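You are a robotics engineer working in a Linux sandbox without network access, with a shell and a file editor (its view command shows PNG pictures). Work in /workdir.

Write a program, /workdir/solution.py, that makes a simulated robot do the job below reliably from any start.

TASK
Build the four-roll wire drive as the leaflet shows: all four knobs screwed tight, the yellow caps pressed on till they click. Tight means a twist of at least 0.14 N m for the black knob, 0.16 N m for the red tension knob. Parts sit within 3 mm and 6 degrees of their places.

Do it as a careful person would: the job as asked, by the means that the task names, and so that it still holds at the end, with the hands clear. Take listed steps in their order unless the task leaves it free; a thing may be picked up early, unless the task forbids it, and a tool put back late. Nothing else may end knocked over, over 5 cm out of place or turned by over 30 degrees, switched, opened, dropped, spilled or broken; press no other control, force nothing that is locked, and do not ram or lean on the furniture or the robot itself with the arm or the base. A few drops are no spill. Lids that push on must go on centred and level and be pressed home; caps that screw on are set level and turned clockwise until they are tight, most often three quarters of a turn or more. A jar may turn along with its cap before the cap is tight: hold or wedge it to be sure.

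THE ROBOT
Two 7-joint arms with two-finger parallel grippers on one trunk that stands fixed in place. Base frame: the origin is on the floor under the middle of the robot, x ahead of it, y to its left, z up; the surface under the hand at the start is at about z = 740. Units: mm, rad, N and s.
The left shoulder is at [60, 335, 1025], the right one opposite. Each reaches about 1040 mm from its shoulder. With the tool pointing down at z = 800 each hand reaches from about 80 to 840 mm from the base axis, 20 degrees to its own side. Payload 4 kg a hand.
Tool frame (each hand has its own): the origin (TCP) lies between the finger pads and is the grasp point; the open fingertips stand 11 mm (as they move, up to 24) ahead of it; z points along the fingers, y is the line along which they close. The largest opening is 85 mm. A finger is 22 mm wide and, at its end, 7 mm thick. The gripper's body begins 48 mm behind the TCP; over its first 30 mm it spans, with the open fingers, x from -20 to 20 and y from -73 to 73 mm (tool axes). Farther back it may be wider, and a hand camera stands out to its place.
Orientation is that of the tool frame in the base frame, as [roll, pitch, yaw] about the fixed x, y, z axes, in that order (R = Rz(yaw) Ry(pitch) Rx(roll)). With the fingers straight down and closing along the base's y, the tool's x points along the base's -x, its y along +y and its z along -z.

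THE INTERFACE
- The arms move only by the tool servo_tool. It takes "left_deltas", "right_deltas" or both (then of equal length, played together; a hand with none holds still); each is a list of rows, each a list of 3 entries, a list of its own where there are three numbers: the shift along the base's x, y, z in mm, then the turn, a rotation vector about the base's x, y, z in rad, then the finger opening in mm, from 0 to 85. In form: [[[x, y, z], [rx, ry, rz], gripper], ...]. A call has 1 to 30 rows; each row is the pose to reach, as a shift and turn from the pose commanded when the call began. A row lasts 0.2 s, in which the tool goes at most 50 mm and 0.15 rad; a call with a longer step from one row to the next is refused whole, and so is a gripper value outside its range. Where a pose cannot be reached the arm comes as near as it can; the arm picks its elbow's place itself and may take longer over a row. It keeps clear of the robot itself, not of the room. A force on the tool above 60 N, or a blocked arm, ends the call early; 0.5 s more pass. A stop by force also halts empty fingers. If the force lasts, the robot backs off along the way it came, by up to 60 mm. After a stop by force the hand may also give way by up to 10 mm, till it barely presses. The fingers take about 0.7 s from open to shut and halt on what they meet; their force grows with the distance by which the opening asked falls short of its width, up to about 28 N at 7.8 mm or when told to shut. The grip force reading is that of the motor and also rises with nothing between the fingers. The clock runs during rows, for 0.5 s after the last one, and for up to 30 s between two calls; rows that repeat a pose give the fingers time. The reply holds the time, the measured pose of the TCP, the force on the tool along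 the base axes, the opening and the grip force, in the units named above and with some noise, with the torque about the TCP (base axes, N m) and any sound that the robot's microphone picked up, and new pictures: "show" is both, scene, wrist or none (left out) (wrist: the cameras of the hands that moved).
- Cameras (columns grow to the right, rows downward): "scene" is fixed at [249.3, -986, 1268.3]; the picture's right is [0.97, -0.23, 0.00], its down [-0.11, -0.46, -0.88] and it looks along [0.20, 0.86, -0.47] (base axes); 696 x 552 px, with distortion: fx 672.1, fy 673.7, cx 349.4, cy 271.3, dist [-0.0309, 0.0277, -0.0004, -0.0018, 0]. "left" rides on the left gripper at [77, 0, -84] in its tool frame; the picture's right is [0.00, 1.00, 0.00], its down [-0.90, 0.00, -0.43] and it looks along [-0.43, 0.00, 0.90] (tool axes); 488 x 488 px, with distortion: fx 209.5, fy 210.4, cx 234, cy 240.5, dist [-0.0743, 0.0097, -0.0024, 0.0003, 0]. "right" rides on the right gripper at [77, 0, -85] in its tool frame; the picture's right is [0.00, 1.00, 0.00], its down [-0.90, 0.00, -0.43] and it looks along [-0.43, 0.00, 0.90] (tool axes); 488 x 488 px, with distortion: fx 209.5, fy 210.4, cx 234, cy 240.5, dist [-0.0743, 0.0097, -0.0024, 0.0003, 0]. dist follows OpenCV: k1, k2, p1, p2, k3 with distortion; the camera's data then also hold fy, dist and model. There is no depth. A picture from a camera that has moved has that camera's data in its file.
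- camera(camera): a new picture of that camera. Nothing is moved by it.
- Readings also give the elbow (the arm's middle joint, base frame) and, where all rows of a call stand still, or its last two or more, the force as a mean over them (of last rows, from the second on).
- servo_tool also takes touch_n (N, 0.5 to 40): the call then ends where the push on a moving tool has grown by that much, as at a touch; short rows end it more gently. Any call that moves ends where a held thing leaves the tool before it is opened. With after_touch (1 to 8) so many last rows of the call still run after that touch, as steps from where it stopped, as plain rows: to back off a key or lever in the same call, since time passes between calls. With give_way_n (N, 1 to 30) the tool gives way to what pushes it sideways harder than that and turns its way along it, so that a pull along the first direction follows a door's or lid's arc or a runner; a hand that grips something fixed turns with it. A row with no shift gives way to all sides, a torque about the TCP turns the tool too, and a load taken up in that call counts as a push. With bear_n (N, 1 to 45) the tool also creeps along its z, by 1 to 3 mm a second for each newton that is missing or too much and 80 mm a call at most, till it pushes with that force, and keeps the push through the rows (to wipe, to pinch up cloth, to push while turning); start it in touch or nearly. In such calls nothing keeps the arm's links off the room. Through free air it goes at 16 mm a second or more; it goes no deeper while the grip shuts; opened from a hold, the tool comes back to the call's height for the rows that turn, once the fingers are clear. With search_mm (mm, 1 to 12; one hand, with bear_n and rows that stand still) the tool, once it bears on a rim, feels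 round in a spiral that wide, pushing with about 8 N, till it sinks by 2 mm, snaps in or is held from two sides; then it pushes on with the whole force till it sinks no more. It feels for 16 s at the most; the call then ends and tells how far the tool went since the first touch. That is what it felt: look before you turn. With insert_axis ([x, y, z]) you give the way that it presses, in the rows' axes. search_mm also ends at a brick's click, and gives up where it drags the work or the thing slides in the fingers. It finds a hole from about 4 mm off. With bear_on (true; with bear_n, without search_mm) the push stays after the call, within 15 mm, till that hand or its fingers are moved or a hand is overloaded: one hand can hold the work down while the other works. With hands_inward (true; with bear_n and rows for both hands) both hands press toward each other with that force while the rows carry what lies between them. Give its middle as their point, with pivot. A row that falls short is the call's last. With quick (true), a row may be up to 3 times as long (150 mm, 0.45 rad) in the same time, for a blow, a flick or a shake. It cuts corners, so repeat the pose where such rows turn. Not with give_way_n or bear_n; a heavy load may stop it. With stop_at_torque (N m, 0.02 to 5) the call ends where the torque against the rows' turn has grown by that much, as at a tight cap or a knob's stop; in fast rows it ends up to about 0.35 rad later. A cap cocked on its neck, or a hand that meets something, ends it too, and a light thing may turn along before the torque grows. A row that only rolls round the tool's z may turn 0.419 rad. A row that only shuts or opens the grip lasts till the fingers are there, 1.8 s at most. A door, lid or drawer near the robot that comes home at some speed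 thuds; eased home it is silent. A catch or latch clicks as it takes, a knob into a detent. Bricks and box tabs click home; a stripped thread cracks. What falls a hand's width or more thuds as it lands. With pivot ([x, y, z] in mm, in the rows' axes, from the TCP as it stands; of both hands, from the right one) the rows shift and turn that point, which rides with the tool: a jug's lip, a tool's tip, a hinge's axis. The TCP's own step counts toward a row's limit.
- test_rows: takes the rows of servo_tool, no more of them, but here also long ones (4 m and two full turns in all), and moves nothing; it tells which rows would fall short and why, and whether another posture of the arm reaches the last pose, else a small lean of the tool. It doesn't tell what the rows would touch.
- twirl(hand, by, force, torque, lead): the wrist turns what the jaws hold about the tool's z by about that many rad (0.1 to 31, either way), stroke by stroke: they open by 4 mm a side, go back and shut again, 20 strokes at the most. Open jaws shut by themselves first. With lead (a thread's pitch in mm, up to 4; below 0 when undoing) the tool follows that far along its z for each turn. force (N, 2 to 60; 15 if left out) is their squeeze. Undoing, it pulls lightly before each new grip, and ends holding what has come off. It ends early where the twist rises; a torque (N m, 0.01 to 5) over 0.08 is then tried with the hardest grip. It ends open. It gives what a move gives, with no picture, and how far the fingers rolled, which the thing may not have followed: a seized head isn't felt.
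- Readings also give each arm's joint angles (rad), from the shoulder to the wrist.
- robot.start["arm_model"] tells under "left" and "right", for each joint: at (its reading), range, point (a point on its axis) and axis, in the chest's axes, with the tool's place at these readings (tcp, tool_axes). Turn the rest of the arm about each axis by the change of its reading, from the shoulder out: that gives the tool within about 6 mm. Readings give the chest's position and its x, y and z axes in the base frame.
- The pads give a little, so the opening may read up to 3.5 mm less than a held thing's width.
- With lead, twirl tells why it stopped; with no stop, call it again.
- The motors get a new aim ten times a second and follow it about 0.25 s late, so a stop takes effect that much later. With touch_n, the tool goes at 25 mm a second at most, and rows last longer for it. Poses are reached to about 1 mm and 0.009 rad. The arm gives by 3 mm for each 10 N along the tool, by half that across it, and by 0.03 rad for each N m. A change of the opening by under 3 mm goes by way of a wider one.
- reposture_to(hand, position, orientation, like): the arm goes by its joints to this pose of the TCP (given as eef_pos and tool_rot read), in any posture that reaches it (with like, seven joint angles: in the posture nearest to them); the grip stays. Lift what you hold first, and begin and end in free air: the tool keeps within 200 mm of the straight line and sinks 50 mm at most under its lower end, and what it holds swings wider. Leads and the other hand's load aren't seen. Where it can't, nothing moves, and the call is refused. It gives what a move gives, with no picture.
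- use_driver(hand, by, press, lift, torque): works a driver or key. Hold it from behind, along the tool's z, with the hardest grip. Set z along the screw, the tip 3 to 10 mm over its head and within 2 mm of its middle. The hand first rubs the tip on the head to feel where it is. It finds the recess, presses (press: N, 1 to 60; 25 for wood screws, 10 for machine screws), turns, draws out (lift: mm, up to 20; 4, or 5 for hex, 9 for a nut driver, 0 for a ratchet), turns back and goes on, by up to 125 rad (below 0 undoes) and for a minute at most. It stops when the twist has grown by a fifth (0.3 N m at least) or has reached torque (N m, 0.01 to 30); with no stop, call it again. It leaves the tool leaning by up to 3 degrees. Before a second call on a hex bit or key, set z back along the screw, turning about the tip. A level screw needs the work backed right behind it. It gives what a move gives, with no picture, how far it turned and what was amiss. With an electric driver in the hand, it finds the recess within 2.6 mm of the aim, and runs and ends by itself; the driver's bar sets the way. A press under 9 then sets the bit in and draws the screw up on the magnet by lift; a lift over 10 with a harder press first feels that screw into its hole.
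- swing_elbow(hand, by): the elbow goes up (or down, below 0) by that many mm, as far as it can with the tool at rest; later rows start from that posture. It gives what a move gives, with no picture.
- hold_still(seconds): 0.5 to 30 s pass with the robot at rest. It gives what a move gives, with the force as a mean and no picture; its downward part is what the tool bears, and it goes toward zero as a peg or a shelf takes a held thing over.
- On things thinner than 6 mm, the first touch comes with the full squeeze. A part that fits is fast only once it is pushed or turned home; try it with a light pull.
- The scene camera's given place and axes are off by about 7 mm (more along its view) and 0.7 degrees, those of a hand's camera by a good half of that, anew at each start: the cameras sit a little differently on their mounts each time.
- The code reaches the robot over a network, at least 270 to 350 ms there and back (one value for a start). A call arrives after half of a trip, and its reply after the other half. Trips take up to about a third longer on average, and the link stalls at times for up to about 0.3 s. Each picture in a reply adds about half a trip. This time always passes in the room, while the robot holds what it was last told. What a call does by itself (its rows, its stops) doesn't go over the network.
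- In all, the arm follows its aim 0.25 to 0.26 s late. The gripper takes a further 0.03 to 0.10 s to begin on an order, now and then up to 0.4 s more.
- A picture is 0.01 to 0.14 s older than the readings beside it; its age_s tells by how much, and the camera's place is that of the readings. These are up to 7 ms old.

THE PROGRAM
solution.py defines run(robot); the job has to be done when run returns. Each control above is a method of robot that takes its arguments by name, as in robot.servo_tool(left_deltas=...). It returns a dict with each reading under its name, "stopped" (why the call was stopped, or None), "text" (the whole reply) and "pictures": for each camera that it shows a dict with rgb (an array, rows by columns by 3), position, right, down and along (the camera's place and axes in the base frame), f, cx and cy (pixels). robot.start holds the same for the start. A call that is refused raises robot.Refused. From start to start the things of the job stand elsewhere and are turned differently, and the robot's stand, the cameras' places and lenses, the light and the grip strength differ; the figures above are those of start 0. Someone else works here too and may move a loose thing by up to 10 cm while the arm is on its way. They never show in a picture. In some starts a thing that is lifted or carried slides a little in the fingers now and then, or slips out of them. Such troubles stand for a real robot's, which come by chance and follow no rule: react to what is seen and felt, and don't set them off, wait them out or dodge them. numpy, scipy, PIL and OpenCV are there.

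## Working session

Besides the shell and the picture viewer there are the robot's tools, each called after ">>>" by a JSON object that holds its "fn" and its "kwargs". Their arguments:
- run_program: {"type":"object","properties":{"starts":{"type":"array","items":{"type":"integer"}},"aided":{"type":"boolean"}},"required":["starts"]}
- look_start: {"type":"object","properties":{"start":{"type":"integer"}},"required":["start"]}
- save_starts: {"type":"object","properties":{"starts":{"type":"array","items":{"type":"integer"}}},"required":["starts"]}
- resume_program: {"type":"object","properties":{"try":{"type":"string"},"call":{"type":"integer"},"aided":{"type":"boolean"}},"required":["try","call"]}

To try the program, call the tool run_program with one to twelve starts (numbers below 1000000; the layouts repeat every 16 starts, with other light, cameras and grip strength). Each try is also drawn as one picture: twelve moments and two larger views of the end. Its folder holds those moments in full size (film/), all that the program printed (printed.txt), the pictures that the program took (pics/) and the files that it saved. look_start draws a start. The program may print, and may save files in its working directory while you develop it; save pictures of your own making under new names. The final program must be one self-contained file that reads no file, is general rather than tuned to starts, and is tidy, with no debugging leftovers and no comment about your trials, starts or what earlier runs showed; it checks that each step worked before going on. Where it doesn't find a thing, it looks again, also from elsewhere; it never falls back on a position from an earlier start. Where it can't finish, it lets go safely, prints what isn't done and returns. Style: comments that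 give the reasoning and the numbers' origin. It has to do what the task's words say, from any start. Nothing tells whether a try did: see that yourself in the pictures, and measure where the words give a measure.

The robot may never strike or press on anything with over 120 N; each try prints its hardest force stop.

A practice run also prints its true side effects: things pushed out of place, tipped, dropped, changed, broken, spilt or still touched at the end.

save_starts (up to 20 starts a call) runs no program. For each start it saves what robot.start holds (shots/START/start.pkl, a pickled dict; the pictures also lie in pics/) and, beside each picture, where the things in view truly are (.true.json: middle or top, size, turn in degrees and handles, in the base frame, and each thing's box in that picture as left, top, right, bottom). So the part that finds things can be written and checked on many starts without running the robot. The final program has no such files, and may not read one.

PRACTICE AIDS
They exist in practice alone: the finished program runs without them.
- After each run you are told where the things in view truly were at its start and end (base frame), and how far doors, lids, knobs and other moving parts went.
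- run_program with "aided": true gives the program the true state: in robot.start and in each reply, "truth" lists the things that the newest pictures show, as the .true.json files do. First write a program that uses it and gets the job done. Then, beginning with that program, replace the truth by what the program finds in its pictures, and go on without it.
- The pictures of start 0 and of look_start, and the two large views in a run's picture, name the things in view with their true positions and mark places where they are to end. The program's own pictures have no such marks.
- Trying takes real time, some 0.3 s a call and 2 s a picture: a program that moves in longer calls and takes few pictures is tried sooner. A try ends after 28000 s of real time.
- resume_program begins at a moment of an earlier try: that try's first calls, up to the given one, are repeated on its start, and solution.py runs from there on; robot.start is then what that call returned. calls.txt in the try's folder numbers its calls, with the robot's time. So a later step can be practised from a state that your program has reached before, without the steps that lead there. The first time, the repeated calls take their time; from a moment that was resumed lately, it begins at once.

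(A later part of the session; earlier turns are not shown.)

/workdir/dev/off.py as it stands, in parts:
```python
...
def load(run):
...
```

```bash
cd /workdir; cut -c1-260 runs/006_start0/log.txt | tail -52; cut -c1-260 runs/006_start32/log.txt | tail -22
```

```text
22.4 31 l insert ('err', [-0.6, 0.5, 28.0]) F [0.3, 0.1, -0.1] T [0.0, 0.03, -0.03] g 50.3 27.4 ["left joints allow a turn about the tool's z of: [2.967, -4.712]", "stopped in row 7 (left hand): the force on the tool changed by as much as was asked; the comman
28.0 51 l search ('err', [-2.9, 0.5, 1.6]) F [-0.3, 0.1, 1.0] T [0.03, -0.01, 0.02] g 50.3 27.2 ["left joints allow a turn about the tool's z of: [2.967, -4.712]", 'the left tool went since the first touch: [-2.4, 0.0, -24.2]', 'stopped in row 3 (left hand): i
29.4 54 l open [474.7 -14.5 825.4] F [0.2, 0.3, -0.6] T [0.01, -0.02, 0.01] g 58.6 0.0 ["left joints allow a turn about the tool's z of: [2.967, -4.712]"] yaw -1.569 j [-0.183, 0.756]
30.7 56 l placed gear ('err', [-2.9, 0.3, 1.5]) F [0.0, 0.4, -0.7] T [0.0, -0.01, 0.04] g 58.6 0.1 ["left joints allow a turn about the tool's z of: [2.793, -4.712]"] yaw -1.569 j [-0.208, 0.768]
34.3 60 l pre roll ('err', [2.4, -2.3, -1.8]) F [0.4, -0.3, 0.1] T [0.0, -0.01, -0.01] g 54.3 0.0 ["left joints allow a turn about the tool's z of: [3.142, -4.189]"] yaw -1.576 j [-0.199, 0.468]
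36.2 62 l down ('err', [-2.4, -1.4, 0.2]) F [0.4, -0.4, -0.1] T [0.0, 0.0, 0.0] g 54.3 0.0 ["left joints allow a turn about the tool's z of: [3.142, -4.363]"] yaw -1.569 j [-0.187, 0.443]
37.5 64 l shut [ 369.6 -145.2  775.4] F [0.3, 0.8, 0.0] T [-0.01, 0.01, 0.0] g 39.9 28.0 ["left joints allow a turn about the tool's z of: [3.142, -4.363]"] yaw -1.569 j [-0.185, 0.442]
42.7 71 l f0 ('err', [1.6, -1.4, -0.6]) F [-0.3, 0.1, -1.1] T [-0.02, 0.01, -0.01] g 39.9 27.7 ["left joints allow a turn about the tool's z of: [2.793, -4.712]"] yaw -1.569 j [-0.199, 0.764]
43.9 73 l f1 ('err', [-1.6, 1.1, 0.3]) F [-0.2, 0.7, -0.8] T [0.01, -0.03, 0.0] g 39.9 28.3 ["left joints allow a turn about the tool's z of: [2.967, -4.712]"] yaw -1.569 j [-0.197, 0.759]
46.5 79 l insert ('err', [-2.2, 0.6, 13.9]) F [2.5, -2.6, -0.9] T [-0.08, -0.02, -0.03] g 39.9 27.9 ["left joints allow a turn about the tool's z of: [2.967, -4.712]", "stopped in row 7 (left hand): the force on the tool changed by as much as was asked; the co
52.6 98 l search ('err', [-0.5, -1.8, -0.2]) F [0.4, -0.4, 1.2] T [-0.06, -0.05, 0.0] g 39.9 27.9 ["left joints allow a turn about the tool's z of: [2.967, -4.712]", 'the left tool went since the first touch: [1.7, -2.2, -12.2]', 'stopped in row 3 (left hand):
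53.9 102 l open [474.1 -16.8 837.4] F [-0.5, 0.0, 0.2] T [0.04, 0.02, 0.03] g 47.0 0.0 ["left joints allow a turn about the tool's z of: [2.967, -4.712]"] yaw -1.571 j [-0.188, 0.742]
55.2 104 l placed roll ('err', [0.9, -1.8, -1.7]) F [0.2, -0.3, -1.1] T [0.02, 0.05, 0.02] g 47.0 0.1 ["left joints allow a turn about the tool's z of: [2.793, -4.538]"] yaw -1.571 j [-0.208, 0.756]
63.8 113 l pre knob ('err', [-0.5, -0.5, 0.7]) F [-0.5, -0.7, -0.2] T [0.0, -0.02, -0.01] g 41.3 0.0 ["left joints allow a turn about the tool's z of: [6.283, -2.443]"] yaw 1.754 j [0.583, -1.799]
65.7 115 l down ('err', [1.2, 1.9, 0.7]) F [0.3, 0.3, 0.1] T [0.0, 0.01, 0.04] g 41.3 0.0 ["left joints allow a turn about the tool's z of: [6.283, -2.094]"] yaw 1.759 j [0.37, -1.602]
67.0 118 l shut [301.1 207.8 785. ] F [0.6, -1.1, 0.5] T [-0.02, 0.02, -0.01] g 26.8 27.7 ["left joints allow a turn about the tool's z of: [6.283, -2.094]"] yaw 1.759 j [0.37, -1.6]
72.5 130 l f0 ('err', [0.2, -1.0, 1.7]) F [0.0, 0.4, 0.4] T [0.01, 0.02, -0.04] g 26.8 28.1 ["left joints allow a turn about the tool's z of: [6.283, -1.222]"] yaw 1.759 j [0.569, -2.129]
73.8 133 l f1 ('err', [-0.6, 0.8, 0.1]) F [-1.0, 0.1, -0.3] T [0.01, 0.01, -0.01] g 26.8 27.2 ["left joints allow a turn about the tool's z of: [6.283, -1.396]"] yaw 1.759 j [0.567, -2.126]
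75.7 138 l insert ('err', [-0.2, 0.8, 7.6]) F [0.6, 2.0, 1.1] T [0.03, -0.01, 0.02] g 26.8 27.9 ["left joints allow a turn about the tool's z of: [6.283, -1.222]", "stopped in row 4 (left hand): the force on the tool changed by as much as was asked; the comman
77.4 144 l bear ('err', [-0.1, 0.7, 7.6]) F [-3.5, 4.9, 7.4] T [0.08, 0.01, -0.02] g 26.8 28.1 ["left joints allow a turn about the tool's z of: [6.283, -1.396]"] yaw 1.759 j [0.564, -2.122]
85.6 185 l first ('err', [-0.9, -0.1, 6.8]) F [-2.6, 2.7, 5.7] T [0.02, 0.03, -0.02] g 26.8 27.9 ["left joints allow a turn about the tool's z of: [1.222, -6.283]"] yaw 3.121 j [-0.719, 2.04]
91.5 193 l back ('err', [0.8, -1.7, 3.3]) F [-0.3, -0.1, 0.3] T [-0.02, -0.04, 0.04] g 35.5 0.2 ["left joints allow a turn about the tool's z of: [6.283, -1.396]"] yaw 1.757 j [1.196, -1.77]
96.7 210 l stroke ('err', [1.1, 0.0, 2.6]) F [2.2, 0.2, -0.3] T [0.03, -0.05, 0.01] g 27.0 13.4 ["left joints allow a turn about the tool's z of: [1.396, -6.283]"] yaw 3.117 j [-1.136, 1.812]
102.0 217 l back ('err', [0.2, -1.4, 3.4]) F [0.7, 0.3, -0.7] T [-0.03, 0.01, -0.05] g 35.2 0.0 ["left joints allow a turn about the tool's z of: [6.283, -1.396]"] yaw 1.766 j [1.285, -1.744]
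[([475.0, -15.0, 841.0], 5.0)]
107.0 235 l stroke ('err', [1.0, -0.1, 2.3]) F [-3.0, 3.4, 1.0] T [0.03, 0.01, 0.04] g 26.7 13.6 ["left joints allow a turn about the tool's z of: [1.396, -6.283]"] yaw 3.121 j [-1.159, 1.799]
112.8 241 l back ('err', [-0.0, -0.7, 2.6]) F [0.0, 1.1, 0.2] T [-0.06, -0.02, -0.01] g 35.4 0.0 ["left joints allow a turn about the tool's z of: [6.283, -1.396]"] yaw 1.766 j [1.204, -1.777]
[([475.0, -15.0, 840.0], 81.0)]
118.3 259 l stroke ('err', [1.0, -0.1, 1.5]) F [0.0, 2.5, -0.3] T [0.06, -0.06, -0.03] g 26.2 9.6 ["left joints allow a turn about the tool's z of: [1.396, -6.283]"] yaw 3.121 j [-1.1, 1.829]
123.5 265 l back ('err', [0.2, -1.3, 2.1]) F [-1.2, -0.2, 0.3] T [0.03, -0.01, 0.01] g 34.9 0.1 ["left joints allow a turn about the tool's z of: [6.283, -1.396]"] yaw 1.768 j [1.176, -1.792]
[([475.0, -15.0, 839.0], 164.0)]
128.7 279 l stroke ('err', [0.8, 0.0, 1.2]) F [-1.4, 2.1, 0.3] T [0.03, -0.03, 0.01] g 27.2 12.9 ["left joints allow a turn about the tool's z of: [1.396, -6.283]"] yaw 3.124 j [-1.183, 1.78]
133.8 284 l back ('err', [-0.6, -0.9, 1.6]) F [0.2, -0.7, -0.4] T [-0.02, -0.04, -0.02] g 35.2 0.1 ["left joints allow a turn about the tool's z of: [6.283, -1.396]"] yaw 1.765 j [1.26, -1.751]
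[([475.0, -15.0, 839.0], -116.0)]
139.0 304 l stroke ('err', [-0.0, 0.1, 0.1]) F [-3.3, -0.6, 0.5] T [0.07, 0.06, 0.01] g 26.9 13.8 ["left joints allow a turn about the tool's z of: [1.396, -6.283]"] yaw 3.116 j [-1.101, 1.831]
144.3 309 l back ('err', [-0.5, 0.4, 0.5]) F [0.8, -0.3, 0.1] T [-0.01, 0.03, 0.0] g 35.2 0.0 ["left joints allow a turn about the tool's z of: [6.283, -1.396]"] yaw 1.774 j [1.178, -1.791]
[([475.0, -15.0, 838.0], -39.0)]
149.5 324 l stroke ('err', [-0.6, -0.1, -0.2]) F [-3.2, 0.7, 0.8] T [0.03, 0.09, 0.04] g 26.1 10.3 ["left joints allow a turn about the tool's z of: [1.396, -6.283]"] yaw 3.124 j [-1.182, 1.78]
154.7 330 l back ('err', [-0.6, -0.5, 1.0]) F [0.3, 0.1, -0.4] T [-0.01, 0.03, 0.01] g 35.1 0.1 ["left joints allow a turn about the tool's z of: [6.283, -1.396]"] yaw 1.768 j [1.119, -1.815]
[([475.0, -15.0, 837.0], 44.0)]
158.9 344 l stroke ('err', [0.1, -0.8, 0.1]) F [0.6, -1.2, 0.6] T [-0.02, 0.16, -0.15] g 26.6 13.1 ["left joints allow a turn about the tool's z of: [2.793, -4.712]", 'stopped in row 10 (left hand): the torque grew by the amount asked; the commanded pose is no
162.9 349 l back ('err', [-0.1, -1.9, -0.4]) F [0.7, 0.3, -0.2] T [0.0, 0.01, -0.02] g 34.8 0.1 ["left joints allow a turn about the tool's z of: [6.283, -1.396]"] yaw 1.768 j [1.086, -1.829]
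[([475.0, -15.0, 837.0], -141.0)]
164.7 354 l tighten ('err', [0.9, -1.6, -0.4]) F [1.2, 1.1, -0.8] T [-0.01, 0.0, -0.14] g 27.2 27.9 ["left joints allow a turn about the tool's z of: [6.109, -1.396]", 'stopped in row 4 (left hand): the torque grew by the amount asked; the commanded pose is no
166.0 359 l still ('err', [0.9, -1.6, -0.4]) F [0.6, 0.6, 0.3] T [0.03, -0.01, 0.0] g 27.2 28.0  yaw 1.728 j [1.072, -1.798]
167.7 362 l open ('err', [0.9, -1.6, -0.4]) F [0.7, 0.0, -0.6] T [0.02, 0.02, 0.01] g 35.2 0.1 ["left joints allow a turn about the tool's z of: [6.109, -1.396]"] yaw 1.728 j [1.072, -1.798]
169.4 367 l tighten ('err', [0.9, -1.6, -0.4]) F [0.6, -0.2, 0.2] T [-0.01, 0.02, -0.15] g 27.2 27.7 ["left joints allow a turn about the tool's z of: [6.109, -1.396]", 'stopped in row 4 (left hand): the torque grew by the amount asked; the commanded pose is n
170.8 373 l still ('err', [0.9, -1.6, -0.4]) F [0.9, 0.0, 0.0] T [0.04, 0.09, -0.14] g 27.2 27.7  yaw 1.698 j [1.061, -1.773]
172.1 376 l open ('err', [0.9, -1.6, -0.4]) F [-0.1, 0.0, 0.0] T [-0.03, 0.0, -0.02] g 35.1 0.2 ["left joints allow a turn about the tool's z of: [6.109, -1.396]"] yaw 1.709 j [1.063, -1.78]
183.4 404 l twirl ('err', [0.9, -1.5, -0.2]) F [-1.1, -0.3, -1.0] T [0.01, 0.0, 0.0] g 40.8 0.0 ['fingers rolled: 0.035', 'strokes: 2'] yaw 1.653 j [1.042, -1.737]
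184.7 406 l open [475.5 -16.5 857.7] F [0.2, -0.7, -0.4] T [0.01, 0.0, -0.02] g 34.0 0.0 ["left joints allow a turn about the tool's z of: [6.109, -1.396]"] yaw 1.653 j [1.042, -1.737]
186.0 408 l placed knob ('err', [-0.6, 1.1, 0.6]) F [0.9, 0.1, 0.8] T [-0.04, -0.01, 0.01] g 34.0 0.1 ["left joints allow a turn about the tool's z of: [6.109, -1.396]"] yaw 1.653 j [1.072, -1.778]
[([516.0, 44.0, 838.0], 140.0)]
127.1 269 l stroke ('err', [0.3, 0.5, 2.8]) F [0.1, 0.1, 2.4] T [-0.02, 0.0, -0.02] g 22.5 12.7 ["left joints allow a turn about the tool's z of: [1.222, -6.283]"] yaw 3.126 j [-1.246, 1.887]
132.2 276 l back ('err', [0.5, -0.7, 2.9]) F [1.0, -0.4, 0.4] T [-0.03, 0.04, 0.01] g 30.5 0.0 ["left joints allow a turn about the tool's z of: [6.109, -1.571]"] yaw 1.768 j [1.201, -1.648]
[([516.0, 44.0, 837.0], -141.0)]
138.1 295 l stroke ('err', [1.3, 0.4, 1.6]) F [1.0, -0.7, 2.4] T [-0.04, 0.0, -0.01] g 22.6 12.5 ["left joints allow a turn about the tool's z of: [1.222, -6.283]"] yaw 3.121 j [-1.251, 1.89]
143.4 302 l back ('err', [0.0, -0.8, 0.9]) F [0.9, 0.7, -0.8] T [0.02, 0.03, -0.01] g 30.8 0.0 ["left joints allow a turn about the tool's z of: [6.109, -1.571]"] yaw 1.761 j [1.26, -1.614]
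[([516.0, 44.0, 836.0], -63.0)]
149.3 315 l stroke ('err', [0.4, 0.5, -0.1]) F [-1.6, 0.6, -2.5] T [0.06, 0.0, -0.01] g 23.0 13.0 ["left joints allow a turn about the tool's z of: [1.222, -6.283]"] yaw 3.121 j [-1.243, 1.902]
155.3 321 l back ('err', [-1.0, 0.4, 0.7]) F [0.1, -0.4, 0.0] T [-0.01, 0.0, 0.03] g 30.8 0.2 ["left joints allow a turn about the tool's z of: [6.109, -1.571]"] yaw 1.761 j [1.052, -1.709]
[([515.0, 45.0, 835.0], 15.0)]
159.0 331 l stroke ('err', [0.2, -0.2, 0.7]) F [-0.3, 0.4, -0.3] T [0.0, 0.04, -0.03] g 22.6 12.3 ["left joints allow a turn about the tool's z of: [3.316, -4.189]", 'stopped in row 9 (left hand): the torque grew by the amount asked; the commanded pose is now 
162.5 337 l back ('err', [0.4, 0.2, 1.2]) F [0.8, 0.4, -0.5] T [-0.02, 0.04, 0.0] g 30.8 0.1 ["left joints allow a turn about the tool's z of: [6.109, -1.571]"] yaw 1.763 j [1.112, -1.681]
[([515.0, 45.0, 835.0], -136.0)]
166.5 346 l tighten ('err', [-0.2, 0.5, 0.7]) F [-0.6, 0.3, 0.4] T [-0.02, -0.04, -0.03] g 22.6 42.8 ["left joints allow a turn about the tool's z of: [5.934, -1.745]", 'stopped in row 7 (left hand): the torque grew by the amount asked; the commanded pose is n
167.9 351 l still ('err', [-0.2, 0.5, 0.7]) F [-0.3, 1.0, 0.0] T [0.0, 0.01, -0.06] g 22.6 42.6  yaw 1.56 j [1.061, -1.503]
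169.2 354 l open ('err', [-0.2, 0.5, 0.7]) F [0.7, 0.3, -0.3] T [0.03, 0.0, -0.04] g 31.2 0.0 ["left joints allow a turn about the tool's z of: [5.934, -1.745]"] yaw 1.56 j [1.061, -1.503]
171.1 359 l tighten ('err', [-0.2, 0.5, 0.8]) F [0.7, 0.9, 0.1] T [-0.01, 0.0, -0.12] g 23.0 42.4 ["left joints allow a turn about the tool's z of: [5.934, -1.745]", 'stopped in row 4 (left hand): the torque grew by the amount asked; the commanded pose is now 
172.5 364 l still ('err', [-0.2, 0.5, 0.8]) F [0.1, 0.5, 0.0] T [0.01, -0.03, -0.08] g 23.0 42.9  yaw 1.538 j [1.054, -1.484]
173.7 367 l open ('err', [-0.3, 0.5, 0.8]) F [0.1, 0.1, 0.1] T [-0.02, -0.01, -0.06] g 31.1 0.0 ["left joints allow a turn about the tool's z of: [5.934, -1.745]"] yaw 1.538 j [1.054, -1.484]
185.0 392 l twirl ('err', [-0.2, 0.5, 1.2]) F [0.7, 0.0, -0.2] T [0.01, 0.01, 0.0] g 33.3 0.0 ['fingers rolled: 0.017', 'strokes: 2'] yaw 1.468 j [1.028, -1.429]
186.6 395 l open [515.3  44.5 867.4] F [0.0, 0.3, 0.8] T [-0.04, 0.02, 0.01] g 30.1 0.0 ["left joints allow a turn about the tool's z of: [5.76, -1.745]"] yaw 1.468 j [1.028, -1.429]
187.7 397 l placed red ('err', [1.8, -0.8, 0.1]) F [0.4, -0.8, -0.3] T [0.02, 0.02, -0.01] g 30.1 0.0 ["left joints allow a turn about the tool's z of: [5.76, -1.745]"] yaw 1.468 j [1.049, -1.468]
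```

```bash
cd /workdir; sed -n 70,84p runs/005_start0/log.txt | cut -c1-420; grep -h "search\|insert" runs/006_start*/log.txt | cut -c1-520; python3 - <<'E'
import pickle
r=pickle.load(open('runs/006_start0/shots.pkl','rb'))[-1]
print(r['text']); print([k for k in r])
E
cat runs/006_start0/printed.txt | tail; tail -5 runs/006_start0/calls.txt
```

```text
180.1 r open [515.1 -14.1 838. ] F [0.7, 0.7, -0.5] T [0.0, 0.0, 0.0] g 47.1 0.0  ['left_mean force: [-0.08, 0.08, -0.09]', 'right_mean force: [-0.36, -0.09, 0.15]'] ['left_mean force', 'right_mean force']
181.4 r placed proll ('err', [1.4, 2.0, -2.9]) F [0.3, 0.1, -0.1] T [0.02, 0.0, -0.01] g 47.1 0.0   
185.6 r pre cap ('err', [1.7, -3.5, -0.6]) F [0.3, 0.0, 0.2] T [0.01, -0.01, 0.0] g 29.7 0.0   
187.4 r down ('err', [-1.6, 1.0, -0.4]) F [0.0, 0.5, 0.1] T [-0.02, 0.0, 0.01] g 29.7 0.0   
188.7 r shut [262.3 -98.1 768.9] F [0.5, 0.6, 0.1] T [-0.01, -0.02, 0.0] g 15.9 28.5  ['left_mean force: [-0.08, -0.22, -0.09]', 'right_mean force: [0.21, 0.1, -0.06]'] ['left_mean force', 'right_mean force']
194.1 r f0 ('err', [-0.4, -0.6, 1.9]) F [-0.5, -0.1, -0.7] T [0.01, -0.01, -0.01] g 15.9 28.1   
195.4 r f1 ('err', [0.0, -1.3, -0.2]) F [0.2, 0.3, 0.1] T [0.01, -0.02, 0.01] g 15.9 27.7   
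197.7 r insert ('err', [-0.7, -0.7, 2.1]) F [-1.3, 2.4, 1.8] T [0.0, 0.02, -0.04] g 15.9 28.2 stopped in row 5 (right hand): the force on the tool changed by as much as was asked; the commanded pose now lies on the row's line, as far along as the tool got ['heard: snap', "stopped in row 5 (right hand): the force on the tool changed by as much as was asked; the commanded pose now lies on the row's line, as far along a
200.2 r bear ('err', [0.8, -0.5, -5.3]) F [-6.4, -3.0, 23.6] T [-0.15, 0.14, -0.01] g 15.7 27.7  ['left_mean force: [0.14, -0.27, 0.26]', 'right_mean force: [-5.63, -1.65, 18.94]'] ['left_mean force', 'right_mean force']
201.9 r open [517.2 -15.8 847.8] F [0.7, 0.4, -0.6] T [-0.01, 0.0, 0.02] g 22.8 0.0  ['left_mean force: [-0.09, 0.0, -0.13]', 'right_mean force: [-0.04, 0.36, 0.32]'] ['left_mean force', 'right_mean force']
203.2 r placed cap ('err', [0.1, -2.7, -13.1]) F [0.8, 1.2, -0.5] T [-0.06, 0.06, 0.01] g 22.8 0.1   
210.3 l pre knob ('err', [1.5, -1.5, 0.1]) F [0.8, 0.4, -0.1] T [0.04, -0.04, 0.03] g 41.5 0.1   
212.2 l down ('err', [0.0, 0.8, -0.5]) F [-0.8, -0.7, -0.3] T [0.02, 0.01, 0.01] g 41.5 0.0   
214.6 l shut [300.1 207.8 783.7] F [-0.1, 0.1, -0.5] T [-0.01, -0.01, 0.0] g 27.3 27.7  ['left_mean force: [0.01, 0.02, 0.14]', 'right_mean force: [0.13, -0.07, 0.11]'] ['left_mean force', 'right_mean force']
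220.3 l f0 ('err', [-0.4, 0.8, -0.8]) F [0.1, -0.5, 0.3] T [0.01, 0.0, 0.02] g 27.3 28.0   
22.4 31 l insert ('err', [-0.6, 0.5, 28.0]) F [0.3, 0.1, -0.1] T [0.0, 0.03, -0.03] g 50.3 27.4 ["left joints allow a turn about the tool's z of: [2.967, -4.712]", "stopped in row 7 (left hand): the force on the tool changed by as much as was asked; the commanded pose now lies on the row's line, as far along as the tool got"] yaw -1.567 j [-0.182, 0.759]
28.0 51 l search ('err', [-2.9, 0.5, 1.6]) F [-0.3, 0.1, 1.0] T [0.03, -0.01, 0.02] g 50.3 27.2 ["left joints allow a turn about the tool's z of: [2.967, -4.712]", 'the left tool went since the first touch: [-2.4, 0.0, -24.2]', 'stopped in row 3 (left hand): it sank and bears again, or is held from two sides; the commanded pose is now the measured one'] yaw -1.569 j [-0.183, 0.756]
46.5 79 l insert ('err', [-2.2, 0.6, 13.9]) F [2.5, -2.6, -0.9] T [-0.08, -0.02, -0.03] g 39.9 27.9 ["left joints allow a turn about the tool's z of: [2.967, -4.712]", "stopped in row 7 (left hand): the force on the tool changed by as much as was asked; the commanded pose now lies on the row's line, as far along as the tool got"] yaw -1.579 j [-0.197, 0.757]
52.6 98 l search ('err', [-0.5, -1.8, -0.2]) F [0.4, -0.4, 1.2] T [-0.06, -0.05, 0.0] g 39.9 27.9 ["left joints allow a turn about the tool's z of: [2.967, -4.712]", 'the left tool went since the first touch: [1.7, -2.2, -12.2]', 'stopped in row 3 (left hand): it sank and bears again, or is held from two sides; the commanded pose is now the measured one'] yaw -1.571 j [-0.188, 0.742]
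75.7 138 l insert ('err', [-0.2, 0.8, 7.6]) F [0.6, 2.0, 1.1] T [0.03, -0.01, 0.02] g 26.8 27.9 ["left joints allow a turn about the tool's z of: [6.283, -1.222]", "stopped in row 4 (left hand): the force on the tool changed by as much as was asked; the commanded pose now lies on the row's line, as far along as the tool got"] yaw 1.761 j [0.564, -2.122]
21.9 30 l insert ('err', [0.5, 1.1, 1.5]) F [-2.1, 3.9, 2.1] T [0.14, 0.03, 0.03] g 18.9 42.1 ["left joints allow a turn about the tool's z of: [2.793, -4.712]"] yaw -1.571 j [-0.365, 0.71]
39.4 83 l search ('err', [-1.5, 1.9, -0.7]) F [-1.3, 4.0, 9.8] T [-0.02, -0.03, -0.23] g 18.9 43.3 ["left joints allow a turn about the tool's z of: [2.793, -4.712]", 'the left tool went since the first touch: [-1.8, 0.6, -0.3]'] yaw -1.564 j [-0.363, 0.705]
61.9 119 l insert ('err', [1.0, 0.3, 12.4]) F [0.5, -0.9, 0.3] T [0.02, 0.01, -0.07] g 22.4 42.9 ["left joints allow a turn about the tool's z of: [6.109, -1.396]", "stopped in row 3 (left hand): the force on the tool changed by as much as was asked; the commanded pose now lies on the row's line, as far along as the tool got"] yaw 1.751 j [0.419, -2.063]
clock: 186.0
left_eef_pos: [474.9, -15.4, 905.6]
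left_tool_rot: [-3.135, 0.004, 1.653]
left_ft_force: [0.9, 0.1, 0.8]
left_wrist_torque: [-0.04, -0.01, 0.01]
left_finger_gap: 34.0
left_finger_force: 0.1
left_joint angles: [1.229, 0.857, 1.072, 1.398, -0.759, 1.33, -1.778]
left_elbow: [176.8, 30.5, 1295.8]
right_eef_pos: [398.8, -448.9, 949.4]
right_tool_rot: [-3.141, -0.002, 1.571]
right_ft_force: [-0.4, -0.4, -0.1]
right_wrist_torque: [0.02, 0.02, -0.04]
right_finger_gap: 85.1
right_finger_force: 0.1
right_joint angles: [-0.424, 0.239, -0.099, 1.923, 0.026, 0.979, 1.883]
right_elbow: [150.3, -374.9, 1431.9]
left joints allow a turn about the tool's z of: [6.109, -1.396]
chest position: [-0.0, 0.2, 1024.9]
chest axes: [[1.0, 0.0, 0.0], [0.0, 1.0, 0.0], [0.0, 0.0, 1.0]]
['stopped', 'text', 'clock', 'left_eef_pos', 'left_tool_rot', 'left_ft_force', 'left_wrist_torque', 'left_finger_gap', 'left_finger_force', 'left_joint angles', 'left_elbow', 'right_eef_pos', 'right_tool_rot', 'right_ft_force', 'right_wrist_torque', 'right_finger_gap', 'right_finger_force', 'right_joint angles', 'right_elbow', "left joints allow a turn about the tool's z of", 'chest position', 'chest axes', 'truth', 'pictures', 'tag']
59 170.8 s hold_still
60 172.1 s servo_tool
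61 183.4 s twirl
62 184.7 s servo_tool
63 186.0 s servo_tool
```

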